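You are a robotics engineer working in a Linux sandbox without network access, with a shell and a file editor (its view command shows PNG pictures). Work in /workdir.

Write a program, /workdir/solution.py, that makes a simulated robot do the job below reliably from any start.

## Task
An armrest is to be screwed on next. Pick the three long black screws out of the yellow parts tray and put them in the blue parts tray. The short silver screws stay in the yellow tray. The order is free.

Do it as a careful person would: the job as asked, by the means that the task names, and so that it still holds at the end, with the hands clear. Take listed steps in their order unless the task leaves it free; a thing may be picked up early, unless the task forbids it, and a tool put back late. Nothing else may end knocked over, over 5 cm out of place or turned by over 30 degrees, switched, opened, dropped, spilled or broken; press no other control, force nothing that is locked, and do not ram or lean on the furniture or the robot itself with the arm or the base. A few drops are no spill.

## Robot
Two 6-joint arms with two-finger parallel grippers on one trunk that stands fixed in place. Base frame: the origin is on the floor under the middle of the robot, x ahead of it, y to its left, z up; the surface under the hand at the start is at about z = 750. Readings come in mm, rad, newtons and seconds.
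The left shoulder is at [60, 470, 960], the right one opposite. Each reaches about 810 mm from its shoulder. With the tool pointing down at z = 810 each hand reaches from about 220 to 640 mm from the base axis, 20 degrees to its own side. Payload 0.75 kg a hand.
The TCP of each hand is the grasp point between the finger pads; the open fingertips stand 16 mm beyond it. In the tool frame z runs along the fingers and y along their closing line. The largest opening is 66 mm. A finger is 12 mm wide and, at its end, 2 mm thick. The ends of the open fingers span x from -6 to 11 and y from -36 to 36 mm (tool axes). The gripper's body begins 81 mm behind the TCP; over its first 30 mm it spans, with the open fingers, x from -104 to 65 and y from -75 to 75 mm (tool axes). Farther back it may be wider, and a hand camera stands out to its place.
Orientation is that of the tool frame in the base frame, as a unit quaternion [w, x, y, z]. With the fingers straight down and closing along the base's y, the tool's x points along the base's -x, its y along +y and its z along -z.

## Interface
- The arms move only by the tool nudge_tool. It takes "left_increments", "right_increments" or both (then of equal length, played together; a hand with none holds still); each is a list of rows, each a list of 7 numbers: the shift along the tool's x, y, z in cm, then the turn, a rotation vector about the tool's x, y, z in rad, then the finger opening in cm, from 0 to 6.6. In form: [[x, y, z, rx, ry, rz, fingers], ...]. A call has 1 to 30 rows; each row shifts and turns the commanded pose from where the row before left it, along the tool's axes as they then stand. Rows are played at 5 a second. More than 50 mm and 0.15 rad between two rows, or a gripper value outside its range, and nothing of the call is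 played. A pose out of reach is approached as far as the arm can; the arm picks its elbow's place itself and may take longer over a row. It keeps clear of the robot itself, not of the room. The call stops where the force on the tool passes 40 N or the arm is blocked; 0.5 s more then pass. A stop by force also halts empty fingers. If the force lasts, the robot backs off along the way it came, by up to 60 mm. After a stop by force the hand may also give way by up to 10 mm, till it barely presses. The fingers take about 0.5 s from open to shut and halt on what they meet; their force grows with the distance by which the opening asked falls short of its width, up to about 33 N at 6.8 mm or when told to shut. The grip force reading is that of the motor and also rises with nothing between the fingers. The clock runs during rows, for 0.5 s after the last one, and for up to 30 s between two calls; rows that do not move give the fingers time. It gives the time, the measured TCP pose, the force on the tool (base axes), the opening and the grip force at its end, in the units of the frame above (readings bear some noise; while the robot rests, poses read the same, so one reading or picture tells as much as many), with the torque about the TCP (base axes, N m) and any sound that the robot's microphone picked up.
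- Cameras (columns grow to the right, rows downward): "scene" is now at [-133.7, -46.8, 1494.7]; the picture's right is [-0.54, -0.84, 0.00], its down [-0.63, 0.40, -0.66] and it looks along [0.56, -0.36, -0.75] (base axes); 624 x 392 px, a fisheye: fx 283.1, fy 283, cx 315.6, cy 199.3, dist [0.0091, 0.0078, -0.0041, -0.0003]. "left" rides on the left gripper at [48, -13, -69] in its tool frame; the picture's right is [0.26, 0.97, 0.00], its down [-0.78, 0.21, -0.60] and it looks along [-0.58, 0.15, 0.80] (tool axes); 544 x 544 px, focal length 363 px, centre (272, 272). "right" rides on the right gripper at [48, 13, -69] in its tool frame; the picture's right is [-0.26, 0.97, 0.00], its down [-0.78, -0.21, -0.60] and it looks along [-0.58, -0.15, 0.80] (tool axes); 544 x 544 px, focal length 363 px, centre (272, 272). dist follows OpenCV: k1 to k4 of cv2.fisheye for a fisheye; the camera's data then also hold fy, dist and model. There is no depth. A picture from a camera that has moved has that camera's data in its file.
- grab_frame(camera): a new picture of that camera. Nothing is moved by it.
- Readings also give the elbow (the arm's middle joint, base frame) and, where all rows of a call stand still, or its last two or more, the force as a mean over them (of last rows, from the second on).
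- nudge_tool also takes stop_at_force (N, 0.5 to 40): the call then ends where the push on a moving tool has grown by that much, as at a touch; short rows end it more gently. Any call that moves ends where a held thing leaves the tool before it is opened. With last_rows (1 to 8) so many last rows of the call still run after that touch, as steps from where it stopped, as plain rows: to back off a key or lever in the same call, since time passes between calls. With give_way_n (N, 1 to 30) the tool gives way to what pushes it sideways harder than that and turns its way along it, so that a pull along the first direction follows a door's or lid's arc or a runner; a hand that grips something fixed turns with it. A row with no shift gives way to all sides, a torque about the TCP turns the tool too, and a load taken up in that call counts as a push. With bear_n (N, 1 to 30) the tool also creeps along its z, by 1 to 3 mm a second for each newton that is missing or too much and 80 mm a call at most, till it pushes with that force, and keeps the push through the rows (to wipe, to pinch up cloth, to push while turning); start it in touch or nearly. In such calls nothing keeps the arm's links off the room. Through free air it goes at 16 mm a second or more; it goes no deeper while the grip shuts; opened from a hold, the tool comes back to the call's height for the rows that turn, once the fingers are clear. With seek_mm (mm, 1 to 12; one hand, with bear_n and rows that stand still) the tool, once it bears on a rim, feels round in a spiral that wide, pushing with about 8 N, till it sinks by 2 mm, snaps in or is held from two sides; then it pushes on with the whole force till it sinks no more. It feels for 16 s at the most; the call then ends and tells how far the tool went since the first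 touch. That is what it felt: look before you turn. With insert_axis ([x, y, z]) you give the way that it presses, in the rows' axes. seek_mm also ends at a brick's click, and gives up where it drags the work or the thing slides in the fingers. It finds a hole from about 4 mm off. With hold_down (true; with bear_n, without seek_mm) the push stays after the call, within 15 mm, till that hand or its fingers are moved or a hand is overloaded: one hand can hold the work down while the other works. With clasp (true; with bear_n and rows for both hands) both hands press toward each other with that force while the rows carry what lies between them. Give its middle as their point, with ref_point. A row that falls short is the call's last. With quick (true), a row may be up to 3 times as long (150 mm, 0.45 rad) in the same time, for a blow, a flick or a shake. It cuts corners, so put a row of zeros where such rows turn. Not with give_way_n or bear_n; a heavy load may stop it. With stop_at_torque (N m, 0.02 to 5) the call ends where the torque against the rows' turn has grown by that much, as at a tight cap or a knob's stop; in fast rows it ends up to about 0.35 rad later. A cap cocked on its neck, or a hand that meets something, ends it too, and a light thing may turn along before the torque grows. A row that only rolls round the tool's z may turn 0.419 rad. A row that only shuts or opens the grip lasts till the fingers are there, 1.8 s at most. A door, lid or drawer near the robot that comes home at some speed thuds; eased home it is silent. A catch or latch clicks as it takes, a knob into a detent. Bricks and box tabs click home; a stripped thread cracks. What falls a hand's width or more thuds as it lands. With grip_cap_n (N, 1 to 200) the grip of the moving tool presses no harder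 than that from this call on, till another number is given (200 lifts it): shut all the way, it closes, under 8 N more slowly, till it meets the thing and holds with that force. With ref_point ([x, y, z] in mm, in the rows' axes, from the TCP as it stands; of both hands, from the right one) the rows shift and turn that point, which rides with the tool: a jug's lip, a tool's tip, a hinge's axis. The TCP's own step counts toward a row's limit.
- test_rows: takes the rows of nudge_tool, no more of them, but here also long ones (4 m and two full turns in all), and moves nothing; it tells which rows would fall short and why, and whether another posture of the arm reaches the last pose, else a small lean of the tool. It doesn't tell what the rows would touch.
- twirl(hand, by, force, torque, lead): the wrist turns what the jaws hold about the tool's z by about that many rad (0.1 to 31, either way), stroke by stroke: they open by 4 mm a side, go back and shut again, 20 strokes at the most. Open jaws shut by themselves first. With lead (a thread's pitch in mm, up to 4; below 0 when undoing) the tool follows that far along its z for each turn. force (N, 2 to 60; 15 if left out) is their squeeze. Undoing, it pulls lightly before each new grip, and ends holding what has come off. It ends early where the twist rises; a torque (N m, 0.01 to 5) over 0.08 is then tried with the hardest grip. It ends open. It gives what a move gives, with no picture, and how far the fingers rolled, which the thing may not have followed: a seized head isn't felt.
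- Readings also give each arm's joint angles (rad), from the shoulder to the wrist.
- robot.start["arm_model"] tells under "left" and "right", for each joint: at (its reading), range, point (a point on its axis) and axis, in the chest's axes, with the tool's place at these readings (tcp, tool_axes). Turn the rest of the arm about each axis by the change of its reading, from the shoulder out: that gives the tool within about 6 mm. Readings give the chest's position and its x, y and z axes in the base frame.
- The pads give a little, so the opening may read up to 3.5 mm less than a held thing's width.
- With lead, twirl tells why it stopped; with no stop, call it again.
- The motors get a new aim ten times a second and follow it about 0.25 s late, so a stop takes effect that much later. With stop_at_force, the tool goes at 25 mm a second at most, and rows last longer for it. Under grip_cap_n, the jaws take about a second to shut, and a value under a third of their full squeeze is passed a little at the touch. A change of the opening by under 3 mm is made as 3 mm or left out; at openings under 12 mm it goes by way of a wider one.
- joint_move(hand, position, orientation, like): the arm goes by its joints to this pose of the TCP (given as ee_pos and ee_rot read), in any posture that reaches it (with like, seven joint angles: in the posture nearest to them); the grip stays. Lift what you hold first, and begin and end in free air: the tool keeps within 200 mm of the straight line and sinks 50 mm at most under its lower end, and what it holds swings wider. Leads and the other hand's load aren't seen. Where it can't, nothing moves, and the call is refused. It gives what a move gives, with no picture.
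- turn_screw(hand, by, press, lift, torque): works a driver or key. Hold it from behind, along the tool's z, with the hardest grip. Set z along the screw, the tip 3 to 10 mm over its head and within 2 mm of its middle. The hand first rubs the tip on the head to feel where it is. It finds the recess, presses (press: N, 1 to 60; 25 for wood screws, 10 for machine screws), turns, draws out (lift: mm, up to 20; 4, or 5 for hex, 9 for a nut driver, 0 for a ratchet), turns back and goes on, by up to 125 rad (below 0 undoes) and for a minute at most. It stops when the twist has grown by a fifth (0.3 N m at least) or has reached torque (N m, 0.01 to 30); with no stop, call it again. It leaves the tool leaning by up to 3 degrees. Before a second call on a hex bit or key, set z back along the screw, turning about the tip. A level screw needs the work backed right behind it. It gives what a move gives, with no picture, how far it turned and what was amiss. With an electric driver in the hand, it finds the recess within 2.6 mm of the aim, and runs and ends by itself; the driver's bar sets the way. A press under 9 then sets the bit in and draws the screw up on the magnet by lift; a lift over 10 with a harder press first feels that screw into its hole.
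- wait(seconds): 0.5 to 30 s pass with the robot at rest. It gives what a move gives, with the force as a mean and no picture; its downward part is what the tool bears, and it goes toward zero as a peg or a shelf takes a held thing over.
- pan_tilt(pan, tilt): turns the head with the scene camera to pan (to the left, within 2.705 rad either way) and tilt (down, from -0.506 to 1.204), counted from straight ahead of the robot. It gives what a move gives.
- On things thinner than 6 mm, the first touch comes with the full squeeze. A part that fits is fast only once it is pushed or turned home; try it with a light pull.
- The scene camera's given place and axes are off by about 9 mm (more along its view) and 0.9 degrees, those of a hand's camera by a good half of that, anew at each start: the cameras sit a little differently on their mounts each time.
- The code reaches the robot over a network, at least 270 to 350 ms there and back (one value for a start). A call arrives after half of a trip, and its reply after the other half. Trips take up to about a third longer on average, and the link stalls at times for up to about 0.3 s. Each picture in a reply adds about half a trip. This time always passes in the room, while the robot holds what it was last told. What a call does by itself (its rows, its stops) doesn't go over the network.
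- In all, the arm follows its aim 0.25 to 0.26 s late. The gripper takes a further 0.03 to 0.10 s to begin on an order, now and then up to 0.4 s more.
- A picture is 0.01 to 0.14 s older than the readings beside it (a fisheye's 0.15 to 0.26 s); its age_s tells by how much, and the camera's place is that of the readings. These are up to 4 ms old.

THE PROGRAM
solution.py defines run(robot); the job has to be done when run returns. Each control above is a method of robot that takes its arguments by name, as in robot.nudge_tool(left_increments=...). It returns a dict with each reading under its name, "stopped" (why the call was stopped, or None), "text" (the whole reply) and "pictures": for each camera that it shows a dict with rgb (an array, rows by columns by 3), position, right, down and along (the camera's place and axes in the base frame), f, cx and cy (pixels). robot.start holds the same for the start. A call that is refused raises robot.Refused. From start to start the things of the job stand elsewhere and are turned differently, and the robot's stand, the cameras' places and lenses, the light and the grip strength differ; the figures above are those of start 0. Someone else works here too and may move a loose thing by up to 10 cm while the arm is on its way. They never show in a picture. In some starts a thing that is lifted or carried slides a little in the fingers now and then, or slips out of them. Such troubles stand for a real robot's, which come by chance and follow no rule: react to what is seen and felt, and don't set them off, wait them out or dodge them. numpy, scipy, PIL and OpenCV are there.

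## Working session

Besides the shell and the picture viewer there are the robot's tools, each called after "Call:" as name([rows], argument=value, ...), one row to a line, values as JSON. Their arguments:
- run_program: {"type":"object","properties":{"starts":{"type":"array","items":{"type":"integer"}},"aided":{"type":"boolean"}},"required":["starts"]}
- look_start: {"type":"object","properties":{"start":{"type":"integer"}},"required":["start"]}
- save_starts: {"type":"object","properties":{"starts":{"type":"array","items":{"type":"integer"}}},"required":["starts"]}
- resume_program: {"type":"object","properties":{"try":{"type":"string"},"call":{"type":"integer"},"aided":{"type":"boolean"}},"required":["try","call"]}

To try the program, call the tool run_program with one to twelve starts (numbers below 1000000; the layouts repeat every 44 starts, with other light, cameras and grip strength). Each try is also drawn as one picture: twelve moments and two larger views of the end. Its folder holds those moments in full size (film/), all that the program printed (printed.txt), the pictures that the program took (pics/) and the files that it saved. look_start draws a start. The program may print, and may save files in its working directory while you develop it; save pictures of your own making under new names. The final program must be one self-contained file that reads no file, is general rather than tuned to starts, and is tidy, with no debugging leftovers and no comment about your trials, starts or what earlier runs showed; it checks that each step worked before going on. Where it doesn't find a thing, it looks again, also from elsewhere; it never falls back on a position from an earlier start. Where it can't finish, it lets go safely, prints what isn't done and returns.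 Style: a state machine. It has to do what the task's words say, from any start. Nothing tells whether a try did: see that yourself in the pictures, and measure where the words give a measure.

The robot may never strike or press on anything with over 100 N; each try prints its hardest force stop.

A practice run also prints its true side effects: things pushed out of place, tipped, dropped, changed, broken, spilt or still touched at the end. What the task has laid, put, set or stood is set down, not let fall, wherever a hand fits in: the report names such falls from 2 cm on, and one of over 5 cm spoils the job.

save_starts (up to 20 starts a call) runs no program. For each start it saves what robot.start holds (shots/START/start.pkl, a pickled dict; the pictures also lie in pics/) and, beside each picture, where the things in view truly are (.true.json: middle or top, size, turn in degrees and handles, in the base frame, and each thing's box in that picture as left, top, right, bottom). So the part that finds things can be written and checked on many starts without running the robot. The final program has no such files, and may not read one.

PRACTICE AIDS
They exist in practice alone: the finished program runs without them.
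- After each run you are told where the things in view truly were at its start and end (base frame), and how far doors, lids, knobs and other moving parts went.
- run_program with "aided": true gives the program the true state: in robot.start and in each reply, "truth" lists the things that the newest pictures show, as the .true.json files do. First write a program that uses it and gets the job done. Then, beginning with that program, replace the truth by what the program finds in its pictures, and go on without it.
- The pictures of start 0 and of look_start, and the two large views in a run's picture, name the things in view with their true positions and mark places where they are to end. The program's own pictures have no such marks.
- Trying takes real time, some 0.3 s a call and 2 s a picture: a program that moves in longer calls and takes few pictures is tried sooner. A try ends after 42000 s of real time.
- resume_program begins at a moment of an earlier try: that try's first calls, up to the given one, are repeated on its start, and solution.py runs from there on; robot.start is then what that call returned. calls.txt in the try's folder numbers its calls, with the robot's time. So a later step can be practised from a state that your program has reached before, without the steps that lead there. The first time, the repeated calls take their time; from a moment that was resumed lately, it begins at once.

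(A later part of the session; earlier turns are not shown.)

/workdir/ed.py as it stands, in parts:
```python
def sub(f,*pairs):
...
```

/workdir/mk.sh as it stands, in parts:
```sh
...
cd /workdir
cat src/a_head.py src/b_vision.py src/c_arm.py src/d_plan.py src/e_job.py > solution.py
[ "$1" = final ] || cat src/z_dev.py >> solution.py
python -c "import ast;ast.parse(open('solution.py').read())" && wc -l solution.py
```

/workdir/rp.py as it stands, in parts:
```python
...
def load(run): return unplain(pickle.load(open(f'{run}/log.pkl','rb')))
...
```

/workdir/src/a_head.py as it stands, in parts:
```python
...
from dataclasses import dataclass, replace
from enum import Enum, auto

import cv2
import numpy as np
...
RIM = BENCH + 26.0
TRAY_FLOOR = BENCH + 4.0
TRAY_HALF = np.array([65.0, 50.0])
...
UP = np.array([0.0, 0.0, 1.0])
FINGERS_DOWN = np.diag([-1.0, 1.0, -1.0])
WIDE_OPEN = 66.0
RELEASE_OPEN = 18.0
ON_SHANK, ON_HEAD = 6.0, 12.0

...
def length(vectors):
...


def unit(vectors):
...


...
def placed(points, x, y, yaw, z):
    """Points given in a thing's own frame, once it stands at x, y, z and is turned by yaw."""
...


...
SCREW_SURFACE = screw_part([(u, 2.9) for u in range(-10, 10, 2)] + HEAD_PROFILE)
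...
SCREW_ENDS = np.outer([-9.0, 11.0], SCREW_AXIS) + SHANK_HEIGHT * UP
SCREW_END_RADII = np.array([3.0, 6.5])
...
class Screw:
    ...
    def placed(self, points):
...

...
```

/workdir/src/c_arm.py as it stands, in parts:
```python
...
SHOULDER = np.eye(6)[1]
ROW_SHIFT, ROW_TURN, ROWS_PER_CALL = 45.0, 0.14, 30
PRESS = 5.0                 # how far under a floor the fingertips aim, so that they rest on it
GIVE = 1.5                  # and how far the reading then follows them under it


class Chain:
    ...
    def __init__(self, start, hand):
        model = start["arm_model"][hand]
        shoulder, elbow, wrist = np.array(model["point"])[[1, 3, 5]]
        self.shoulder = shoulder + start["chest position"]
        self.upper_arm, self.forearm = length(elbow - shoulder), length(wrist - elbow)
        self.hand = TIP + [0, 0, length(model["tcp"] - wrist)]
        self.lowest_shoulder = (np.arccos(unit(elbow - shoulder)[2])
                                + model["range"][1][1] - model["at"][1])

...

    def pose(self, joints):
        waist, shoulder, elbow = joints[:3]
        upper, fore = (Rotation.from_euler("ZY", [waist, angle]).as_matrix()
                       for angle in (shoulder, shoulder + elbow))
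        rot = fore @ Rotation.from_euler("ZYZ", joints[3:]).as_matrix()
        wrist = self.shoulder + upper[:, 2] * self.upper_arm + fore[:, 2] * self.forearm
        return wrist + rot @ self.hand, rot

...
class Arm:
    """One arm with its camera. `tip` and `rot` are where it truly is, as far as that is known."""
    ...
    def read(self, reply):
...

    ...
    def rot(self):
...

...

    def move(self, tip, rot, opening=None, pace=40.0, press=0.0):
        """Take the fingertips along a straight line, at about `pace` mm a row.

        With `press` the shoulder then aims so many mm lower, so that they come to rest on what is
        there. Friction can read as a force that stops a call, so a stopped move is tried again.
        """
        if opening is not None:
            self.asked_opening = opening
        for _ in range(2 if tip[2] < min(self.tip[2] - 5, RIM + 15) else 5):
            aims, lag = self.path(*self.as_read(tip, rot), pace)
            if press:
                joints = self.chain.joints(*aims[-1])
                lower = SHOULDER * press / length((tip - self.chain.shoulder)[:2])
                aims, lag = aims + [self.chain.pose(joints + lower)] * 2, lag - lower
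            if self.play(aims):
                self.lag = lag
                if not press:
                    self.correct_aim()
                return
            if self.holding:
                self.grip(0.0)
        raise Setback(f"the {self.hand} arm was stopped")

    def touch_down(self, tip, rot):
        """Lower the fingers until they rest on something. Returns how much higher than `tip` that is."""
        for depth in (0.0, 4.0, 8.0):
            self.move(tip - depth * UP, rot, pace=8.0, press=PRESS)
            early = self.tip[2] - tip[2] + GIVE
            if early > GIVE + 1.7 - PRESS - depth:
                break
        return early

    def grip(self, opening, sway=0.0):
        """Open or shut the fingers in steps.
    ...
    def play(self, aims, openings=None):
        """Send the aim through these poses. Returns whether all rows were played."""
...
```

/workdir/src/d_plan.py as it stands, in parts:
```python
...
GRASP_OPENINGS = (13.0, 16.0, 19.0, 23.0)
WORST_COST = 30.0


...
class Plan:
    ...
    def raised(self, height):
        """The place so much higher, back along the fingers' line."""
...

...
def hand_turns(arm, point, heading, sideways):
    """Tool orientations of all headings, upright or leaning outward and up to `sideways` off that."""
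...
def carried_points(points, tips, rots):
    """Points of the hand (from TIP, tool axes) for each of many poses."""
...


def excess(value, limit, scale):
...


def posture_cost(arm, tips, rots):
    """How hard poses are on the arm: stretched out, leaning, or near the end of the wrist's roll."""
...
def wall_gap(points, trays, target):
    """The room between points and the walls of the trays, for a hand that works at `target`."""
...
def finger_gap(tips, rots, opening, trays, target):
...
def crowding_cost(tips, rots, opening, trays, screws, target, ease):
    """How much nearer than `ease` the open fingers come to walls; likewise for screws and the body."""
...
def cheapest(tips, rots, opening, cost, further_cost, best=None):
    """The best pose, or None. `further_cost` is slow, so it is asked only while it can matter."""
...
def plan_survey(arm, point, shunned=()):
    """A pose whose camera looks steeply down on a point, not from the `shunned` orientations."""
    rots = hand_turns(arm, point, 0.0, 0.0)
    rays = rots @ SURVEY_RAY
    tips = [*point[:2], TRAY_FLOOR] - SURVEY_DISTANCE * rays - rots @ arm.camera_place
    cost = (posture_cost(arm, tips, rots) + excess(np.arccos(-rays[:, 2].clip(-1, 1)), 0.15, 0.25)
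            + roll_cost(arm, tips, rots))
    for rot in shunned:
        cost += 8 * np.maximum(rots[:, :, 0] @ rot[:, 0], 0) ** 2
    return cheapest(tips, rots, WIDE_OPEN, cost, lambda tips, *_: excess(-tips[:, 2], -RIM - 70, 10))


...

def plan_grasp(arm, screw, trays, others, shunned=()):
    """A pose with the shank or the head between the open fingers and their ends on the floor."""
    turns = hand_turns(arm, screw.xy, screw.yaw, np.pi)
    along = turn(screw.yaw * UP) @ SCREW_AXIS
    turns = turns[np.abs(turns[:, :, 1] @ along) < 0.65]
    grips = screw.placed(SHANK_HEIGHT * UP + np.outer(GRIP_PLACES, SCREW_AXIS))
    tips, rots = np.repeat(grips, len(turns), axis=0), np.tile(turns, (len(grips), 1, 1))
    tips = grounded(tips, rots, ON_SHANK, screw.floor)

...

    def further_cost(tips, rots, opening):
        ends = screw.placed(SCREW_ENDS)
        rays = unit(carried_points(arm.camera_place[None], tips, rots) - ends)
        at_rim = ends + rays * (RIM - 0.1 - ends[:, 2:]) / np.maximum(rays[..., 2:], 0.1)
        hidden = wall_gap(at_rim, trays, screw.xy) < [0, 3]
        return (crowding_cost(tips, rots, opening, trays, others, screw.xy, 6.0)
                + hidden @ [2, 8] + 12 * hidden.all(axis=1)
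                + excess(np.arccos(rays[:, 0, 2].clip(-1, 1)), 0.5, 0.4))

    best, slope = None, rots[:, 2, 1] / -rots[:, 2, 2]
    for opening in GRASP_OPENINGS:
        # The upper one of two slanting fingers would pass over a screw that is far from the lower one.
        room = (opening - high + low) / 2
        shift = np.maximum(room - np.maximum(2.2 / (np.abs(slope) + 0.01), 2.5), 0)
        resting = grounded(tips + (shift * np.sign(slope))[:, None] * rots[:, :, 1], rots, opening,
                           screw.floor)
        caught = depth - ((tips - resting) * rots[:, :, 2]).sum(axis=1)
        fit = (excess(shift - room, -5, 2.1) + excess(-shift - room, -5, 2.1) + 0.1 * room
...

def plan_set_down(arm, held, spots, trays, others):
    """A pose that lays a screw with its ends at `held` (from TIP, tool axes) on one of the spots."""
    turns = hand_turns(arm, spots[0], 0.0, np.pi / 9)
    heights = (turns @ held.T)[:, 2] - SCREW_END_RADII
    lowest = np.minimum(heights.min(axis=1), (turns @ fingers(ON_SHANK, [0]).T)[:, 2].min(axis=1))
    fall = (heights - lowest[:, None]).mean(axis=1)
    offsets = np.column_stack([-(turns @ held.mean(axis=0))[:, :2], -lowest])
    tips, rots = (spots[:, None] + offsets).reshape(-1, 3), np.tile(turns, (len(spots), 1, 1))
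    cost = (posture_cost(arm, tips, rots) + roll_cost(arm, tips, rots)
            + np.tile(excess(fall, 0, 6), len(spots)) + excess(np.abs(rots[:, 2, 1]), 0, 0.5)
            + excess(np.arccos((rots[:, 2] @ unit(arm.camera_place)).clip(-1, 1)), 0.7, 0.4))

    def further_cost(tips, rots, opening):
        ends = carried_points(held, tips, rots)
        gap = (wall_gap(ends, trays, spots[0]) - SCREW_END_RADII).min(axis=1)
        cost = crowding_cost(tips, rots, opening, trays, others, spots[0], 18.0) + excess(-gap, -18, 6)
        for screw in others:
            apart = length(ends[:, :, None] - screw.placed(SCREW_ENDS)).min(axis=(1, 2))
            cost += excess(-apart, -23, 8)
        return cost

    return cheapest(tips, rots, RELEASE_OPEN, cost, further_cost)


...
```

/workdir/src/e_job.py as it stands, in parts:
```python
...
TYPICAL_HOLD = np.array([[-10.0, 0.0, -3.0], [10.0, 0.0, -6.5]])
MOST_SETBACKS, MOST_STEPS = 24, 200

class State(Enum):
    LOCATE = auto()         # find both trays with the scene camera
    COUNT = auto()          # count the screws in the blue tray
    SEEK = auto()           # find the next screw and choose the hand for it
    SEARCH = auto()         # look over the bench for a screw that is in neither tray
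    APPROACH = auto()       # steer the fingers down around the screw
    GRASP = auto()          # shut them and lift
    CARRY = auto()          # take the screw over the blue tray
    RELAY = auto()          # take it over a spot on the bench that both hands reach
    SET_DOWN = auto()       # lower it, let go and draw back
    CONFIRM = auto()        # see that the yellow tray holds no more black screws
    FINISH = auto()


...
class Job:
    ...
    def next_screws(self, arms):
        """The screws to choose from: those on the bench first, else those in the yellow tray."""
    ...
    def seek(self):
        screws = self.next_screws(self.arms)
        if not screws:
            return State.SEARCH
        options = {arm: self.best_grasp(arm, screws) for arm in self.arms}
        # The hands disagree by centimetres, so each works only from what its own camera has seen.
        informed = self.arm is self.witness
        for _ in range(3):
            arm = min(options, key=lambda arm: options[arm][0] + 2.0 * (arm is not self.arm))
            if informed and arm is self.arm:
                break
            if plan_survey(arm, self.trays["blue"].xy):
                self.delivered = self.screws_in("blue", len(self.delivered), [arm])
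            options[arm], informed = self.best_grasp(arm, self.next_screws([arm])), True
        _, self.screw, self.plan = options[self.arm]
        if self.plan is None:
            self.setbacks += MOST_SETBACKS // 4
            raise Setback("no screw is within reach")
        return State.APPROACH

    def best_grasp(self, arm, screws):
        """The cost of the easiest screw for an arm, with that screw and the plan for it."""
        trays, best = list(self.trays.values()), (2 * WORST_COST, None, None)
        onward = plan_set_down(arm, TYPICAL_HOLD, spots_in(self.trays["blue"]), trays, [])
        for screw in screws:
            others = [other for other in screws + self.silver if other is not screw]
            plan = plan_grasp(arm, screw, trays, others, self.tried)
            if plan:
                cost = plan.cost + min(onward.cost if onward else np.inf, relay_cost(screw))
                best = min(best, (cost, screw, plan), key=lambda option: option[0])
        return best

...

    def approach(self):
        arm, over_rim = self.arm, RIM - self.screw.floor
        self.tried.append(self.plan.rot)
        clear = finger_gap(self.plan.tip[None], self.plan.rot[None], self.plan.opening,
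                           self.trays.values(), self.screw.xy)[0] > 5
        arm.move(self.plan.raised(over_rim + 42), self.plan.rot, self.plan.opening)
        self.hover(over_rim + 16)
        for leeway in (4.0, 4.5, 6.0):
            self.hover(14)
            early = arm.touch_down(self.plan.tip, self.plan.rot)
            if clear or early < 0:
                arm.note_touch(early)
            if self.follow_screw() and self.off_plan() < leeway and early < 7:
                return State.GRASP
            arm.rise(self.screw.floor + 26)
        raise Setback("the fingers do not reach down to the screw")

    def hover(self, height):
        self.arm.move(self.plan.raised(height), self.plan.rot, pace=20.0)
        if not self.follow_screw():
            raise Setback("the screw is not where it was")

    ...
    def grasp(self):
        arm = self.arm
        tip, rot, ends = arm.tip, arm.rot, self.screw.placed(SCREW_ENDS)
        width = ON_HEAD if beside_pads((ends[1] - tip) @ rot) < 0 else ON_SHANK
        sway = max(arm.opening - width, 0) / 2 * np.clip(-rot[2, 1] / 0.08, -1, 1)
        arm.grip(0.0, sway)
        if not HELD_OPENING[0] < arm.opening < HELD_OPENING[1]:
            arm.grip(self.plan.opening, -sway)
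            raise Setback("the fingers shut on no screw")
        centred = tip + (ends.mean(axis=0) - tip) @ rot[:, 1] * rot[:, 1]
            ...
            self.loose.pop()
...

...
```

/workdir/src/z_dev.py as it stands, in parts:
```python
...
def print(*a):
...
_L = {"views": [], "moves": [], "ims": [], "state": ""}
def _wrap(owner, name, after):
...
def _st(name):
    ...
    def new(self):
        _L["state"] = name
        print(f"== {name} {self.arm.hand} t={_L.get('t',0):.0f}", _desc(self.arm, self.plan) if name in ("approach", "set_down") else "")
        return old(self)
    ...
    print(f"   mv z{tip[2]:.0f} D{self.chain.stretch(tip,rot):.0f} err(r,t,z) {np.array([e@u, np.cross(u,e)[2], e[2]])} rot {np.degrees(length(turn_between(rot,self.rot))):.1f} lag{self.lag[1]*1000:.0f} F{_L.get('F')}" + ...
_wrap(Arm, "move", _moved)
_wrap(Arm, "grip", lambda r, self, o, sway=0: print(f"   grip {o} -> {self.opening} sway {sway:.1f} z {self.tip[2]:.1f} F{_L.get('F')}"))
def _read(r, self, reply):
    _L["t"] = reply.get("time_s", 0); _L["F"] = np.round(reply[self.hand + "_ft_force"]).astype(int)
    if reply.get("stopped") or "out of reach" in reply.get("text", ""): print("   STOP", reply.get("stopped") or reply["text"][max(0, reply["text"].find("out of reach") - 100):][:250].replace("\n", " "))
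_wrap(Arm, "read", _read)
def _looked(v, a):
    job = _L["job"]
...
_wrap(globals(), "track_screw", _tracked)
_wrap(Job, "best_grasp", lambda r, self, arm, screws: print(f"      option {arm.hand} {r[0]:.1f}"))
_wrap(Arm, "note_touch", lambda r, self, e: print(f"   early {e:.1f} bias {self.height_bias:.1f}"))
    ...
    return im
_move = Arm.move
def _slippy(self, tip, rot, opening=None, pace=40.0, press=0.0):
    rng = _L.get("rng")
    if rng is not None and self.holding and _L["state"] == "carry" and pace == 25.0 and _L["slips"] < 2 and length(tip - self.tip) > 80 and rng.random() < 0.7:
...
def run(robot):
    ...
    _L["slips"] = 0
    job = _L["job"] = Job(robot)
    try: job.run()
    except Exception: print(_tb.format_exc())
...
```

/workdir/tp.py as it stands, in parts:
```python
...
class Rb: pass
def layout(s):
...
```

```bash
cd /workdir && cp -r src src_v2 && python - <<'E'
from ed import sub
sub('src/c_arm.py',
'''PRESS = 5.0                 # how far under a floor the fingertips aim, so that they rest on it
GIVE = 1.5                  # and how far the reading then follows them under it
''',
'''PRESS = 3.5                 # by how much at a time the fingertips aim lower, to come to rest on a floor
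GIVE = 1.5                  # how far the reading then follows them under it
''',
'''    def pose(self, joints):
        waist''',
'''    def lowered(self, tip, rot):
        """A pose after the shoulder has let it down by PRESS."""
        return self.pose(self.joints(tip, rot) + SHOULDER * PRESS / length((tip - self.shoulder)[:2]))

    def pose(self, joints):
        waist''',
'''    def move(self, tip, rot, opening=None, pace=40.0, press=0.0):
        """Take the fingertips along a straight line, at about `pace` mm a row.

        With `press` the shoulder then aims so many mm lower, so that they come to rest on what is
        there. Friction can read as a force that stops a call, so a stopped move is tried again.
        """''',
'''    def move(self, tip, rot, opening=None, pace=40.0, press=False):
        """Take the fingertips along a straight line, at about `pace` mm a row.

        With `press` they aim a little under that line and bear lightly on what is there.
        Friction can read as a force that stops a call, so a stopped move is tried again.
        """''',
'''            if press:
                joints = self.chain.joints(*aims[-1])
                lower = SHOULDER * press / length((tip - self.chain.shoulder)[:2])
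                aims, lag = aims + [self.chain.pose(joints + lower)] * 2, lag - lower
            if self.play(aims):
''',
'''            if self.play([self.chain.lowered(*aim) for aim in aims] if press else aims):
''',
'''        for depth in (0.0, 4.0, 8.0):
            self.move(tip - depth * UP, rot, pace=8.0, press=PRESS)
            early = self.tip[2] - tip[2] + GIVE
            if early > GIVE + 1.7 - PRESS - depth:
                break
        return early
''',
'''        self.move(tip, rot, pace=8.0, press=True)
        for _ in range(4):
            height = self.tip[2]
            self.play([self.chain.lowered(*self.aim)] * 3)
            if height - self.tip[2] < 0.45 * PRESS:
                break
        return self.tip[2] - tip[2] + GIVE
''')
s=open('src/d_plan.py').read()
a=s.index('    def further_cost(tips, rots, opening):\n        ends = screw.placed(SCREW_ENDS)')
b=s.index('    best, slope = None')
s=s[:a]+s[b:]
open('src/d_plan.py','w').write(s)
sub('src/d_plan.py',
'''def plan_grasp(arm, screw, trays, others, shunned=()):''',
'''def access_cost(arm, screw, trays, others, shunned, tips, rots, opening):
    """How crowded poses at a screw are, how badly they show it, and how like the `shunned` ones."""
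    ends = screw.placed(SCREW_ENDS)
    rays = unit(carried_points(arm.camera_place[None], tips, rots) - ends)
    at_rim = ends + rays * (RIM - 0.1 - ends[:, 2:]) / np.maximum(rays[..., 2:], 0.1)
    hidden = wall_gap(at_rim, trays, screw.xy) < [0, 3]
    return (crowding_cost(tips, rots, opening, trays, others, screw.xy, 6.0)
            + hidden @ [2, 8] + 12 * hidden.all(axis=1)
            + excess(np.arccos(rays[:, 0, 2].clip(-1, 1)), 0.5, 0.4)
            + sum(3 * np.exp(np.einsum("nij,ij->n", rots, rot) * 6 - 18) for rot in shunned))


def plan_grasp(arm, screw, trays, others, shunned=()):''',
'''    for rot in shunned:
        cost += 3 * np.exp(np.einsum("nij,ij->n", rots, rot) * 6 - 18)

    best, slope''',
'''    further_cost = partial(access_cost, arm, screw, trays, others, shunned)
    best, slope''',
'''def plan_set_down(arm, held''',
'''def way_out(screw, trays):
    """The level direction across a screw in which its head has the more room to roll."""
    across = np.array([-np.sin(screw.yaw), np.cos(screw.yaw), 0.0])
    sides = screw.placed(SCREW_ENDS)[1] + np.outer([20, -20], across)
    ahead, behind = wall_gap(sides, trays, screw.xy)
    return across if ahead > behind else -across


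def plan_nudge(arm, screw, trays, others, shunned=()):
    """A pose with the ends of the shut fingers on top of a screw's head, so as to roll it."""
    away, turns = way_out(screw, trays), hand_turns(arm, screw.xy, screw.yaw, np.pi)
    offsets, rots = np.repeat([0.0, 2.0, 4.0], len(turns)), np.tile(turns, (3, 1, 1))
    tips = screw.placed(SCREW_ENDS)[1] + SCREW_END_RADII[1] * UP + np.outer(offsets, away)
    along = away @ rots
    overlap = np.abs(along[:, :2]) @ [5.0, 1.7] - offsets
    cost = (NUDGE_COST + posture_cost(arm, tips, rots) + excess(-overlap, -4.5, 1.5)
            + excess(-along[:, 2], 0, 0.25))
    return cheapest(tips, rots, SHUT, cost, partial(access_cost, arm, screw, trays, others, shunned))


def plan_set_down(arm, held''',
'''WORST_COST = 30.0
''','''NUDGE_COST, WORST_COST = 12.0, 30.0
''')
sub('src/a_head.py',
'''from enum import Enum, auto
''','''from enum import Enum, auto
from functools import partial
''',
'''WIDE_OPEN = 66.0
RELEASE_OPEN = 18.0
''','''SHUT, RELEASE_OPEN, WIDE_OPEN = 0.0, 18.0, 66.0
''')
sub('src/e_job.py',
'''    APPROACH = auto()       # steer''',
'''    NUDGE = auto()          # roll a screw off a wall where the fingers cannot get round it
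    APPROACH = auto()       # steer''',
'''        return State.APPROACH

    def best_grasp''',
'''        return State.NUDGE if self.plan.opening == SHUT else State.APPROACH

    def best_option''',
'''            plan = plan_grasp(arm, screw, trays, others, self.tried)
            if plan:
''',
'''            plans = [plan_grasp(arm, screw, trays, others, self.tried)]
            if len(self.tried) < MOST_NUDGES and (not plans[0] or plans[0].cost > NUDGE_COST):
                plans.append(plan_nudge(arm, screw, trays, others, self.tried))
            for plan in filter(None, plans):
''',
'''{arm: self.best_grasp(arm, screws) for''','''{arm: self.best_option(arm, screws) for''',
'''self.best_grasp(arm, self.next_screws([arm]))''','''self.best_option(arm, self.next_screws([arm]))''',
'''MOST_SETBACKS, MOST_STEPS = 24, 200''','''MOST_NUDGES, MOST_SETBACKS, MOST_STEPS = 6, 24, 200''',
'''    def approach(self):
        arm, over_rim = self.arm, RIM - self.screw.floor
        self.tried.append(self.plan.rot)
        clear = finger_gap(self.plan.tip[None], self.plan.rot[None], self.plan.opening,
                           self.trays.values(), self.screw.xy)[0] > 5
        arm.move(self.plan.raised(over_rim + 42), self.plan.rot, self.plan.opening)
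        self.hover(over_rim + 16)
''',
'''    def nudge(self):
        self.come_over()
        self.hover(7)
        for stroke in (0.0, 28.0):
            tip = self.plan.tip + stroke * way_out(self.screw, self.trays.values()) - 3 * UP
            self.arm.move(tip, self.plan.rot, pace=6.0, press=True)
        return State.SEEK

    def approach(self):
        arm = self.arm
        clear = finger_gap(self.plan.tip[None], self.plan.rot[None], self.plan.opening,
                           self.trays.values(), self.screw.xy)[0] > 5
        self.come_over()
''',
'''    def hover(self, height):''',
'''    def come_over(self):
        over_rim = RIM - self.screw.floor
        self.tried.append(self.plan.rot)
        self.arm.move(self.plan.raised(over_rim + 42), self.plan.rot, self.plan.opening)
        self.hover(over_rim + 16)

    def hover(self, height):''',
'''        arm.grip(0.0, sway)''','''        arm.grip(SHUT, sway)''')
sub('src/c_arm.py','self.grip(0.0)','self.grip(SHUT)')
sub('src/z_dev.py','"best_grasp"','"best_option"','if name in ("approach", "set_down")','if name in ("approach", "set_down", "nudge")',
'''_wrap(Arm, "move", _moved)''','''_wrap(Arm, "move", _moved)
_play = Arm.play
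def _played(self, aims, openings=None):
    z = self.tip[2]; r = _play(self, aims, openings)
    if len(aims) == 3 and openings is None: print(f"   sank {z - self.tip[2]:.1f} F{_L.get('F')}")
    return r
Arm.play = _played''',
'''    job = _L["job"] = Job(robot)
''','''    if "arm_model" not in robot.start or "left" not in robot.start.get("pictures", {}):
        st = dict(robot.wait(seconds=0.5))
        st["arm_model"] = _MODEL
        st["pictures"] = {h: robot.grab_frame(camera=h)["pictures"][h] for h in ("left", "right")}
        robot.start = st
    job = _L["job"] = Job(robot)
''')
import pickle
m=pickle.load(open('shots/21/start.pkl','rb'))['arm_model']
sub('src/z_dev.py','_move = Arm.move\n','_MODEL = '+repr(m)+'\n_move = Arm.move\n')
E
./mk.sh; cat > tp3.py <<'E'
exec(open('tp.py').read().split("if __name__")[0])
rng=np.random.default_rng(int(sys.argv[1]))
out=[]
for s in range(44):
    rb=Rb();rb.start=pickle.load(open(f'shots/{s}/start.pkl','rb'));arms=[Arm(rb,h) for h in('left','right')]
    Y,B=layout(s)
    for k in range(2):
        while 1:
            l=rng.uniform(-1,1,2)*TRAY_HALF;ya=rng.uniform(0,6.28)
            x=Screw(placed(np.append(l,0),*Y.xy,Y.yaw,0)[:2],Y.yaw+ya,TRAY_FLOOR)
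            g=wall_gap(x.placed(SCREW_SURFACE),[Y],Y.xy).min()
            if 0<g<1.5:break
        c=min([p.cost for a in arms for p in [plan_grasp(a,x,[Y,B],[])] if p]+[99])
        n=min([p.cost for a in arms for p in [plan_nudge(a,x,[Y,B],[])] if p]+[99]) if c>12 else 99
        out.append((c,n))
        if c>15: print(s,Y.xy,l.round(),np.degrees(ya).round(),f'grasp {c:.0f} nudge {n:.0f}')
out=np.array(out);print((out[:,0]>30).mean(),(out.min(axis=1)>30).mean())
E
time python tp3.py 0
```

```text
1568 solution.py
0 [520. -74.] [-53.   8.] 71.0 grasp 19 nudge 13
2 [573. -35.] [ 52. -16.] 86.0 grasp 17 nudge 15
3 [608.  85.] [46. 32.] 141.0 grasp 17 nudge 22
3 [608.  85.] [51. 13.] 128.0 grasp 15 nudge 20
6 [507.  30.] [ 46. -37.] 186.0 grasp 18 nudge 15
7 [471. -52.] [-53. -26.] 289.0 grasp 16 nudge 13
10 [686. 162.] [-50.  -2.] 259.0 grasp 99 nudge 18
11 [471. -52.] [ -1. -39.] 12.0 grasp 99 nudge 13
12 [601.  78.] [-43.  34.] 162.0 grasp 19 nudge 17
15 [582. -45.] [27. 35.] 163.0 grasp 21 nudge 22
15 [582. -45.] [-53. -19.] 71.0 grasp 27 nudge 14
16 [475. -48.] [-45.  38.] 189.0 grasp 15 nudge 16
22 [599. -62.] [-44.  29.] 62.0 grasp 17 nudge 16
22 [599. -62.] [-48. -22.] 326.0 grasp 28 nudge 13
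23 [675. 151.] [50. 12.] 80.0 grasp 99 nudge 99
23 [675. 151.] [48. 30.] 72.0 grasp 99 nudge 99
26 [639. 116.] [-53.  17.] 287.0 grasp 99 nudge 18
26 [639. 116.] [-49.  24.] 39.0 grasp 17 nudge 13
27 [594.  71.] [ 41. -38.] 165.0 grasp 24 nudge 15
29 [597.  74.] [ 6. 40.] 190.0 grasp 23 nudge 15
31 [496. -28.] [ 41. -38.] 358.0 grasp 99 nudge 15
33 [560. -23.] [-20. -39.] 11.0 grasp 99 nudge 16
34 [559. -22.] [ 45. -20.] 26.0 grasp 19 nudge 15
34 [559. -22.] [ 48. -27.] 186.0 grasp 99 nudge 15
37 [613.  90.] [-11.  36.] 331.0 grasp 17 nudge 15
39 [532.   9.] [ 7. 39.] 190.0 grasp 20 nudge 15
42 [585. -47.] [  3. -34.] 138.0 grasp 18 nudge 13
43 [527.  11.] [-3. 38.] 196.0 grasp 16 nudge 13
43 [527.  11.] [-54. -19.] 86.0 grasp 99 nudge 15
0.10227272727272728 0.022727272727272728
real	1m5.062s
user	1m0.091s
sys	0m5.076s
```

Call:
resume_program(try="017_start505", call=132)

```text
start 505: the program ran to its end; ended at 442 s after 47 calls; force stops 0; side effects: none; picture: runs/018_start505/film.png
truly, at the start (base frame, mm): long screw middle [559.0, 80.0, 759.0], turned -108.0 degrees; parts tray middle [487.0, -134.0, 763.0], turned -151.0 degrees; long screw middle [528.0, 49.0, 759.0], turned -61.0 degrees; long screw middle [580.0, 44.0, 759.0], turned -14.0 degrees; short screw middle [590.0, -1.0, 759.0], turned -138.0 degrees; parts tray middle [573.0, 35.0, 763.0], turned -45.0 degrees; short screw middle [616.0, 21.0, 759.0], turned 175.0 degrees
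truly, at the end (base frame, mm): parts tray middle [486.0, -134.0, 763.0], turned -151.0 degrees
truly, parts that move: spares drawer slides from 0 (shut) to 360 (open) mm: 0 at the start, 0 to 0 on the way, 0 at the end; third swivel hood of the base turns from 0 (shut) to 360 (open) degrees: -0 at the start, -0 to -0 on the way, -0 at the end; third twin wheel of the base turns from 0 (shut) to 360 (open) degrees: 0 at the start, 0 to 0 on the way, 0 at the end
RESULT done True setbacks 0 t 441.3
```

```bash
cd /workdir && ls -d runs/018*; cut -c1-190 runs/018*/dbg.txt | head -120; tail -n 2 runs/015_start44/calls.txt
```

```text
runs/018_start505
== locate left t=321 
      spot yellow [598.  42.] -45 share 0.96 
      spot blue [ 514. -147.] 30 share 0.97 
== count left t=321 
   mv z861 D569 err(r,t,z) [-4.4 -1.9  1.5] rot 0.7 lag-2 F[-15  25   0]
   camera [-12.1  -2.7  14.8]
   look#0
      fit blue FAILED
      spot blue [ 487. -132.] 30 share 0.96 off 31 0
      fit blue [ 485.7 -132.1] 28.4 tilt [ 0.2 -0.1] dz 0.8
      screws [ 501.6 -128.9] 66 [ 456.  -120.5] -93
   mv z886 D569 err(r,t,z) [-0.6 -0.6  1.4] rot 0.3 lag40 F[ 20 -27  -1]
   look#1
      fit blue [ 484.8 -132.7] 28.5 tilt [0.7 0.6] dz 0.0
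      screws [ 500.6 -129.7] 66 [ 455.  -121.6] -93
== seek left t=347 
   mv z893 D550 err(r,t,z) [-0.9  1.3  1.2] rot 0.5 lag37 F[ 14 -11  -4]
   look#2
      fit yellow [573.   50.5] -47.4 tilt [ 0.6 -0.1] dz -1.5
      screws [524.5  72.2] 18
      silver [587.7  20.4] [612.   32.1]
      option left 19.6
      option right 18.4
== nudge left t=350 cost 12.6 tip [534.8  75.5 767.1] lean 16 side -15 D 561 roll -1.6 open 0 s 12 askew -31 gap 6
   mv z831 D550 err(r,t,z) [-0.7 -0.5 -1.2] rot 0.3 lag-2 F[-2  2  4]
   mv z805 D554 err(r,t,z) [1.6 0.  2.9] rot 0.2 lag-2 F[-20  17   2]
   look#3
      track [-2.2 -0.6] -1
   mv z774 D558 err(r,t,z) [ 3.4 -0.2  1.7] rot 0.8 lag-2 F[ 2 -2  3]
   look#4
      track [ 0.9 -0.7] 4
   mv z764 D562 err(r,t,z) [-0.4 -1.3 -0.2] rot 0.5 lag-2 F[-19  18   6] TOUCH
   mv z764 D587 err(r,t,z) [-2.8 -0.5 -5.5] rot 0.8 lag-2 F[-26  24   3] TOUCH
== seek left t=375 
   mv z821 D588 err(r,t,z) [-1.4 -2.  -0.3] rot 0.4 lag45 F[-2  3 -8]
   mv z887 D553 err(r,t,z) [-0.9 -1.1  0.2] rot 0.2 lag40 F[ 22 -20  -1]
   look#5
      fit yellow [572.3  46.9] -47.3 tilt [-0.2 -0.5] dz -1.1
      screws [526.8  60.7] 13
      silver [588.7  16.6] [612.9  27.4]
      option left 16.0
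      option right 18.2
== approach left t=381 cost 9.0 tip [536.9  60.2 756.2] lean 16 side -4 D 572 roll -0.2 open 23 s 9 askew 39 gap 3
   mv z820 D558 err(r,t,z) [-2.8  0.3 -1.7] rot 0.7 lag-2 F[-23  18   1]
   mv z794 D563 err(r,t,z) [ 1.1 -0.5 -1. ] rot 0.3 lag-2 F[-18  15   3]
   look#6
      track [0.1 2.5] 0
   mv z770 D567 err(r,t,z) [-0.  -0.9  0.1] rot 0.3 lag-2 F[-21  17   4]
   look#7
      track [-0.3  0.3] 0
   mv z756 D570 err(r,t,z) [ 0.6  1.3 -1.5] rot 0.2 lag-2 F[-23  19   6] TOUCH
   sank 0.1 F[12 -9  6]
   early -0.1 bias 0.0
   look#8
      track [ 1.2 -0.5] -0
   OFFSET [ 0.4 -1.4 -1.7]
== grasp left t=398 
   grip 0.0 -> 10.4 sway 4.9 z 754.0 F[-15  14   5]
== carry left t=406 
   mv z798 D571 err(r,t,z) [3.1 0.2 4.6] rot 0.9 lag40 F[ 18 -15  -6]
   mv z802 D579 err(r,t,z) [-0.9 -0.3  0.6] rot 0.1 lag-2 F[-16  24   5]
   look#9
      spot blue [ 490.8 -132.7] 28 share 0.68 off 6 0
== set_down left t=412 cost 9.9 tip [ 480.1 -123.1  764. ] lean 44 side 4 D 580 roll 0.1 open 18 s -87 askew 71 gap 5
   mv z778 D580 err(r,t,z) [ 0.9  2.5 -1. ] rot 0.2 lag-2 F[-19  24   6]
   mv z765 D580 err(r,t,z) [-1.1  0.9 -1.5] rot 0.4 lag-2 F[ 1 -2  5] TOUCH
   sank 0.5 F[-14  22  10]
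   grip 17.2 -> 17.2 sway 0.0 z 762.2 F[-12  18   1]
   mv z821 D580 err(r,t,z) [ 0.7 -2.1  3.9] rot 0.5 lag40 F[ 11 -14  -8]
== count left t=423 
   mv z879 D559 err(r,t,z) [-0.2 -0.1  1.6] rot 0.4 lag41 F[ 16 -25  -3]
   look#10
      fit blue [ 484.7 -133.2] 28.4 tilt [ 0.2 -0.3] dz 0.5
      screws [ 500.8 -129.9] 65 [ 454.  -121.7] -89 [ 467.3 -115.3] -18
== confirm left t=432 
   mv z887 D555 err(r,t,z) [-0.6 -0.7  1.5] rot 0.4 lag-1 F[-18  15  -2]
   look#11
      fit yellow [572.8  46.5] -46.6 tilt [-0.2 -0.5] dz -0.9
      screws
      silver [589.7  16.5] [618.5  20.2] [612.5  30.6]
== finish left t=435 
   mv z1005 D384 err(r,t,z) [-1.8 -0.6  0.5] rot 1.0 lag12 F[13 -4  4]
RESULT done True setbacks 0 t 441.3
93 241.9 s nudge_tool
94 246.3 s nudge_tool
```

Call:
resume_program(try="015_start44", call=94)

```text
start 44: the program ran to its end; ended at 533 s after 111 calls; force stops 0; side effects: none; picture: runs/019_start44/film.png
truly, at the start (base frame, mm): long screw middle [505.0, -29.0, 759.0], turned -108.0 degrees; parts tray middle [291.0, -167.0, 763.0], turned -149.0 degrees; long screw middle [475.0, -60.0, 759.0], turned -61.0 degrees; long screw middle [526.0, -65.0, 759.0], turned -14.0 degrees; short screw middle [536.0, -111.0, 759.0], turned -138.0 degrees; parts tray middle [520.0, -74.0, 763.0], turned -45.0 degrees; short screw middle [562.0, -88.0, 759.0], turned 175.0 degrees
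truly, at the end (base frame, mm): parts tray middle [291.0, -159.0, 763.0], turned -149.0 degrees; long screw middle [273.0, -159.0, 759.0], turned 152.0 degrees; short screw middle [537.0, -102.0, 759.0], turned -140.0 degrees
truly, parts that move: spares drawer slides from 0 (shut) to 360 (open) mm: 0 at the start, 0 to 0 on the way, 0 at the end; third swivel hood of the base turns from 0 (shut) to 360 (open) degrees: -0 at the start, -0 to -0 on the way, -0 at the end; third twin wheel of the base turns from 0 (shut) to 360 (open) degrees: 0 at the start, 0 to 0 on the way, 0 at the end; fourth swivel hood of the base turns from 0 (shut) to 360 (open) degrees: -0 at the start, -0 to -0 on the way, -0 at the end; fourth twin wheel of the base turns from 0 (shut) to 360 (open) degrees: 0 at the start, 0 to 0 on the way, 0 at the end
Setback: the screw is not where it was.
RESULT done True setbacks 1 t 532.7
```

Call:
run_program(starts=[505,514,515,516,517,518,519,520,521,522,523,524])

```text
start 505: the program ran to its end; ended at 478 s after 213 calls; force stops 3, the hardest at 40 N; side effects: none; picture: runs/020_start505/film.png
truly, at the start (base frame, mm): long screw middle [559.0, 80.0, 759.0], turned -108.0 degrees; parts tray middle [487.0, -134.0, 763.0], turned -151.0 degrees; long screw middle [528.0, 49.0, 759.0], turned -61.0 degrees; long screw middle [580.0, 44.0, 759.0], turned -14.0 degrees; short screw middle [590.0, -1.0, 759.0], turned -138.0 degrees; parts tray middle [573.0, 35.0, 763.0], turned -45.0 degrees; short screw middle [616.0, 21.0, 759.0], turned 175.0 degrees
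truly, at the end (base frame, mm): parts tray middle [487.0, -138.0, 763.0], turned -151.0 degrees; long screw middle [477.0, -166.0, 759.0], turned 28.0 degrees
truly, parts that move: spares drawer slides from 0 (shut) to 360 (open) mm: 0 at the start, 0 to 0 on the way, 0 at the end; third swivel hood of the base turns from 0 (shut) to 360 (open) degrees: -0 at the start, -0 to -0 on the way, -0 at the end; third twin wheel of the base turns from 0 (shut) to 360 (open) degrees: 0 at the start, 0 to 0 on the way, 0 at the end
Setback: the fingers do not reach down to the screw.
Setback: the screw is not where it was.
RESULT done True setbacks 2 t 478.0

start 514: the program ran to its end; ended at 189 s after 80 calls; force stops 0; side effects: none; picture: runs/020_start514/film.png
truly, at the start (base frame, mm): long screw middle [443.0, 54.0, 759.0], turned -108.0 degrees; parts tray middle [378.0, -105.0, 763.0], turned 43.0 degrees; long screw middle [413.0, 23.0, 759.0], turned -61.0 degrees; long screw middle [465.0, 18.0, 759.0], turned -14.0 degrees; parts tray middle [458.0, 8.0, 763.0], turned -45.0 degrees; short screw middle [475.0, -28.0, 759.0], turned -138.0 degrees; short screw middle [500.0, -5.0, 759.0], turned 175.0 degrees
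truly, at the end (base frame, mm): long screw middle [360.0, -120.0, 759.0], turned 0.0 degrees; parts tray middle [377.0, -104.0, 763.0], turned 42.0 degrees; long screw middle [393.0, -60.0, 759.0], turned -57.0 degrees; long screw middle [386.0, -95.0, 759.0], turned -89.0 degrees
truly, parts that move: spares drawer slides from 0 (shut) to 360 (open) mm: 0 at the start, 0 to 0 on the way, 0 at the end
RESULT done True setbacks 0 t 189.1

start 515: the program ran to its end; ended at 182 s after 81 calls; force stops 0; side effects: none; picture: runs/020_start515/film.png
truly, at the start (base frame, mm): long screw middle [481.0, 18.0, 759.0], turned -108.0 degrees; parts tray middle [394.0, -166.0, 763.0], turned -80.0 degrees; long screw middle [451.0, -13.0, 759.0], turned -61.0 degrees; long screw middle [502.0, -18.0, 759.0], turned -14.0 degrees; short screw middle [512.0, -64.0, 759.0], turned -138.0 degrees; parts tray middle [496.0, -27.0, 763.0], turned -45.0 degrees; short screw middle [538.0, -41.0, 759.0], turned 175.0 degrees
truly, at the end (base frame, mm): long screw middle [398.0, -195.0, 759.0], turned -128.0 degrees; parts tray middle [390.0, -174.0, 763.0], turned -80.0 degrees; long screw middle [403.0, -173.0, 759.0], turned -178.0 degrees; long screw middle [375.0, -155.0, 759.0], turned 126.0 degrees
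truly, parts that move: spares drawer slides from 0 (shut) to 360 (open) mm: 0 at the start, 0 to 0 on the way, 0 at the end; fifth swivel hood of the base turns from 0 (shut) to 360 (open) degrees: -0 at the start, -0 to -0 on the way, -0 at the end; fifth twin wheel of the base turns from 0 (shut) to 360 (open) degrees: -0 at the start, -0 to -0 on the way, -0 at the end
RESULT done True setbacks 0 t 181.6

start 516: the program ran to its end; ended at 177 s after 75 calls; force stops 0; side effects: none; picture: runs/020_start516/film.png
truly, at the start (base frame, mm): long screw middle [440.0, 102.0, 759.0], turned -63.0 degrees; parts tray middle [480.0, -65.0, 763.0], turned 161.0 degrees; long screw middle [440.0, 58.0, 759.0], turned -16.0 degrees; long screw middle [480.0, 91.0, 759.0], turned 31.0 degrees; parts tray middle [482.0, 80.0, 763.0], turned 0.0 degrees
truly, at the end (base frame, mm): long screw middle [460.0, -74.0, 759.0], turned -106.0 degrees; parts tray middle [479.0, -63.0, 763.0], turned 161.0 degrees; long screw middle [464.0, -37.0, 759.0], turned -130.0 degrees; long screw middle [466.0, -59.0, 759.0], turned -62.0 degrees; short screw middle [529.0, 98.0, 759.0], turned -138.0 degrees; parts tray middle [491.0, 78.0, 763.0], turned 1.0 degrees
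truly, parts that move: spares drawer slides from 0 (shut) to 360 (open) mm: 0 at the start, 0 to 0 on the way, 0 at the end; third swivel hood of the base turns from 0 (shut) to 360 (open) degrees: -0 at the start, -0 to -0 on the way, -0 at the end
RESULT done True setbacks 0 t 177.0

start 517: the program ran to its end; ended at 191 s after 87 calls; force stops 0; side effects: none; picture: runs/020_start517/film.png
truly, at the start (base frame, mm): long screw middle [545.0, 23.0, 759.0], turned -108.0 degrees; parts tray middle [391.0, -142.0, 763.0], turned 61.0 degrees; long screw middle [515.0, -8.0, 759.0], turned -61.0 degrees; long screw middle [567.0, -13.0, 759.0], turned -14.0 degrees; parts tray middle [560.0, -23.0, 763.0], turned -45.0 degrees; short screw middle [577.0, -59.0, 759.0], turned -138.0 degrees; short screw middle [602.0, -37.0, 759.0], turned 175.0 degrees
truly, at the end (base frame, mm): long screw middle [367.0, -150.0, 759.0], turned 26.0 degrees; parts tray middle [390.0, -134.0, 763.0], turned 61.0 degrees; long screw middle [419.0, -136.0, 759.0], turned 69.0 degrees; long screw middle [392.0, -137.0, 759.0], turned 20.0 degrees
truly, parts that move: spares drawer slides from 0 (shut) to 360 (open) mm: 0 at the start, 0 to 0 on the way, 0 at the end; third swivel hood of the base turns from 0 (shut) to 360 (open) degrees: -0 at the start, -0 to -0 on the way, -0 at the end; third twin wheel of the base turns from 0 (shut) to 360 (open) degrees: 0 at the start, 0 to 0 on the way, 0 at the end; fifth swivel hood of the base turns from 0 (shut) to 360 (open) degrees: -0 at the start, -0 to -0 on the way, -0 at the end; fifth twin wheel of the base turns from 0 (shut) to 360 (open) degrees: -0 at the start, -0 to -0 on the way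, -0 at the end
RESULT done True setbacks 0 t 191.1

start 518: the program ran to its end; ended at 201 s after 88 calls; force stops 0; side effects: none; picture: runs/020_start518/film.png
truly, at the start (base frame, mm): long screw middle [545.0, 23.0, 759.0], turned -108.0 degrees; parts tray middle [410.0, -140.0, 763.0], turned -133.0 degrees; long screw middle [514.0, -8.0, 759.0], turned -61.0 degrees; parts tray middle [559.0, -22.0, 763.0], turned -45.0 degrees
truly, at the end (base frame, mm): long screw middle [434.0, -123.0, 759.0], turned -122.0 degrees; parts tray middle [416.0, -137.0, 763.0], turned -133.0 degrees; long screw middle [413.0, -170.0, 759.0], turned 33.0 degrees; long screw middle [399.0, -150.0, 759.0], turned -13.0 degrees
truly, parts that move: spares drawer slides from 0 (shut) to 360 (open) mm: 0 at the start, 0 to 0 on the way, 0 at the end; third swivel hood of the base turns from 0 (shut) to 360 (open) degrees: -0 at the start, -0 to -0 on the way, -0 at the end; third twin wheel of the base turns from 0 (shut) to 360 (open) degrees: 0 at the start, 0 to 0 on the way, 0 at the end; fifth swivel hood of the base turns from 0 (shut) to 360 (open) degrees: -0 at the start, -0 to -0 on the way, -0 at the end; fifth twin wheel of the base turns from 0 (shut) to 360 (open) degrees: -0 at the start, -0 to -0 on the way, -0 at the end
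RESULT done True setbacks 0 t 200.9

start 519: the program ran to its end; ended at 197 s after 79 calls; force stops 0; side effects: none; picture: runs/020_start519/film.png
truly, at the start (base frame, mm): long screw middle [467.0, 4.0, 759.0], turned -108.0 degrees; parts tray middle [300.0, -96.0, 763.0], turned 12.0 degrees; long screw middle [437.0, -27.0, 759.0], turned -61.0 degrees; long screw middle [488.0, -32.0, 759.0], turned -14.0 degrees; short screw middle [498.0, -78.0, 759.0], turned -138.0 degrees; parts tray middle [482.0, -42.0, 763.0], turned -45.0 degrees; short screw middle [524.0, -56.0, 759.0], turned 175.0 degrees; fifth swivel hood of the base middle [740.0, -502.0, 845.0], turned to -0.0 degrees (shut 0.0, open 360.0); fifth twin wheel of the base middle [744.0, -507.0, 863.0], turned to -0.0 degrees (shut 0.0, open 360.0)
truly, at the end (base frame, mm): long screw middle [320.0, -110.0, 759.0], turned 39.0 degrees; parts tray middle [298.0, -97.0, 763.0], turned 12.0 degrees; long screw middle [277.0, -81.0, 759.0], turned -3.0 degrees; long screw middle [297.0, -99.0, 759.0], turned 2.0 degrees
truly, parts that move: fifth swivel hood of the base turns from 0 (shut) to 360 (open) degrees: -0 at the start, -0 to -0 on the way, -0 at the end; fifth twin wheel of the base turns from 0 (shut) to 360 (open) degrees: -0 at the start, -0 to -0 on the way, -0 at the end; spares drawer slides from 0 (shut) to 360 (open) mm: 0 at the start, 0 to 0 on the way, 0 at the end
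RESULT done True setbacks 0 t 196.9

start 520: the program ran to its end; ended at 180 s after 73 calls; force stops 0; side effects: none; picture: runs/020_start520/film.png
truly, at the start (base frame, mm): parts tray middle [297.0, -102.0, 763.0], turned 5.0 degrees; long screw middle [444.0, 62.0, 759.0], turned -61.0 degrees; parts tray middle [489.0, 48.0, 763.0], turned -45.0 degrees
truly, at the end (base frame, mm): parts tray middle [303.0, -101.0, 763.0], turned 5.0 degrees
truly, parts that move: spares drawer slides from 0 (shut) to 360 (open) mm: 0 at the start, 0 to 0 on the way, 0 at the end; third swivel hood of the base turns from 0 (shut) to 360 (open) degrees: -0 at the start, -0 to -0 on the way, -0 at the end
RESULT done True setbacks 0 t 179.9

start 521: the program ran to its end; ended at 177 s after 76 calls; force stops 0; side effects: none; picture: runs/020_start521/film.png
truly, at the start (base frame, mm): parts tray middle [391.0, -2.0, 763.0], turned 164.0 degrees; long screw middle [568.0, 104.0, 759.0], turned -61.0 degrees; parts tray middle [613.0, 90.0, 763.0], turned -45.0 degrees
truly, at the end (base frame, mm): long screw middle [397.0, -2.0, 759.0], turned -84.0 degrees; parts tray middle [394.0, -7.0, 763.0], turned 164.0 degrees; long screw middle [377.0, 18.0, 759.0], turned -139.0 degrees; long screw middle [413.0, -10.0, 759.0], turned 150.0 degrees; fifth twin wheel of the base middle [745.0, -507.0, 863.0], turned to -0.0 degrees (shut 0.0, open 360.0)
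truly, parts that move: fifth twin wheel of the base turns from 0 (shut) to 360 (open) degrees: -0 at the start, -0 to -0 on the way, -0 at the end; spares drawer slides from 0 (shut) to 360 (open) mm: 0 at the start, 0 to 0 on the way, 0 at the end; third swivel hood of the base turns from 0 (shut) to 360 (open) degrees: -0 at the start, -0 to -0 on the way, -0 at the end; third twin wheel of the base turns from 0 (shut) to 360 (open) degrees: 0 at the start, 0 to 0 on the way, 0 at the end; fourth swivel hood of the base turns from 0 (shut) to 360 (open) degrees: -0 at the start, -0 to -0 on the way, -0 at the end; fourth twin wheel of the base turns from 0 (shut) to 360 (open) degrees: 0 at the start, 0 to 0 on the way, 0 at the end
RESULT done True setbacks 0 t 177.1

start 522: the program ran to its end; ended at 165 s after 75 calls; force stops 0; side effects: none; picture: runs/020_start522/film.png
truly, at the start (base frame, mm): long screw middle [458.0, 110.0, 759.0], turned -108.0 degrees; parts tray middle [332.0, -70.0, 763.0], turned -156.0 degrees; long screw middle [428.0, 79.0, 759.0], turned -61.0 degrees; long screw middle [480.0, 74.0, 759.0], turned -14.0 degrees; parts tray middle [473.0, 65.0, 763.0], turned -45.0 degrees; short screw middle [490.0, 28.0, 759.0], turned -138.0 degrees
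truly, at the end (base frame, mm): parts tray middle [330.0, -64.0, 763.0], turned -156.0 degrees
truly, parts that move: spares drawer slides from 0 (shut) to 360 (open) mm: 0 at the start, 0 to 0 on the way, 0 at the end
RESULT done True setbacks 0 t 164.4

start 523: the program ran to its end; ended at 196 s after 80 calls; force stops 0; side effects: none; picture: runs/020_start523/film.png
truly, at the start (base frame, mm): long screw middle [518.0, 55.0, 759.0], turned -108.0 degrees; parts tray middle [436.0, -137.0, 763.0], turned -112.0 degrees; long screw middle [487.0, 24.0, 759.0], turned -61.0 degrees; long screw middle [539.0, 19.0, 759.0], turned -14.0 degrees; short screw middle [549.0, -27.0, 759.0], turned -138.0 degrees; parts tray middle [532.0, 9.0, 763.0], turned -45.0 degrees; short screw middle [575.0, -5.0, 759.0], turned 175.0 degrees
truly, at the end (base frame, mm): long screw middle [449.0, -114.0, 759.0], turned -125.0 degrees; parts tray middle [438.0, -132.0, 763.0], turned -112.0 degrees; long screw middle [414.0, -122.0, 759.0], turned -5.0 degrees; long screw middle [431.0, -150.0, 759.0], turned -17.0 degrees
truly, parts that move: spares drawer slides from 0 (shut) to 360 (open) mm: 0 at the start, 0 to 0 on the way, 0 at the end
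RESULT done True setbacks 0 t 196.0

start 524: the program ran to its end; ended at 357 s after 151 calls; force stops 0; side effects: none; picture: runs/020_start524/film.png
truly, at the start (base frame, mm): long screw middle [585.0, -17.0, 759.0], turned -108.0 degrees; parts tray middle [465.0, -230.0, 763.0], turned 178.0 degrees; long screw middle [555.0, -48.0, 759.0], turned -61.0 degrees; long screw middle [606.0, -53.0, 759.0], turned -14.0 degrees; short screw middle [616.0, -98.0, 759.0], turned -138.0 degrees; parts tray middle [600.0, -62.0, 763.0], turned -45.0 degrees; short screw middle [642.0, -76.0, 759.0], turned 175.0 degrees
truly, at the end (base frame, mm): long screw middle [492.0, -250.0, 759.0], turned 18.0 degrees; parts tray middle [472.0, -232.0, 763.0], turned 178.0 degrees; long screw middle [447.0, -256.0, 759.0], turned 13.0 degrees; long screw middle [470.0, -229.0, 759.0], turned -63.0 degrees
truly, parts that move: fifth swivel hood of the base turns from 0 (shut) to 360 (open) degrees: -0 at the start, -0 to -0 on the way, -0 at the end; fifth twin wheel of the base turns from 0 (shut) to 360 (open) degrees: -0 at the start, -0 to -0 on the way, -0 at the end; spares drawer slides from 0 (shut) to 360 (open) mm: 0 at the start, 0 to 0 on the way, 0 at the end; third swivel hood of the base turns from 0 (shut) to 360 (open) degrees: -0 at the start, -0 to -0 on the way, -0 at the end; third twin wheel of the base turns from 0 (shut) to 360 (open) degrees: 0 at the start, 0 to 0 on the way, 0 at the end
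Setback: the right arm was stopped.
Setback: the screw is not where it was.
RESULT done True setbacks 2 t 356.9
```

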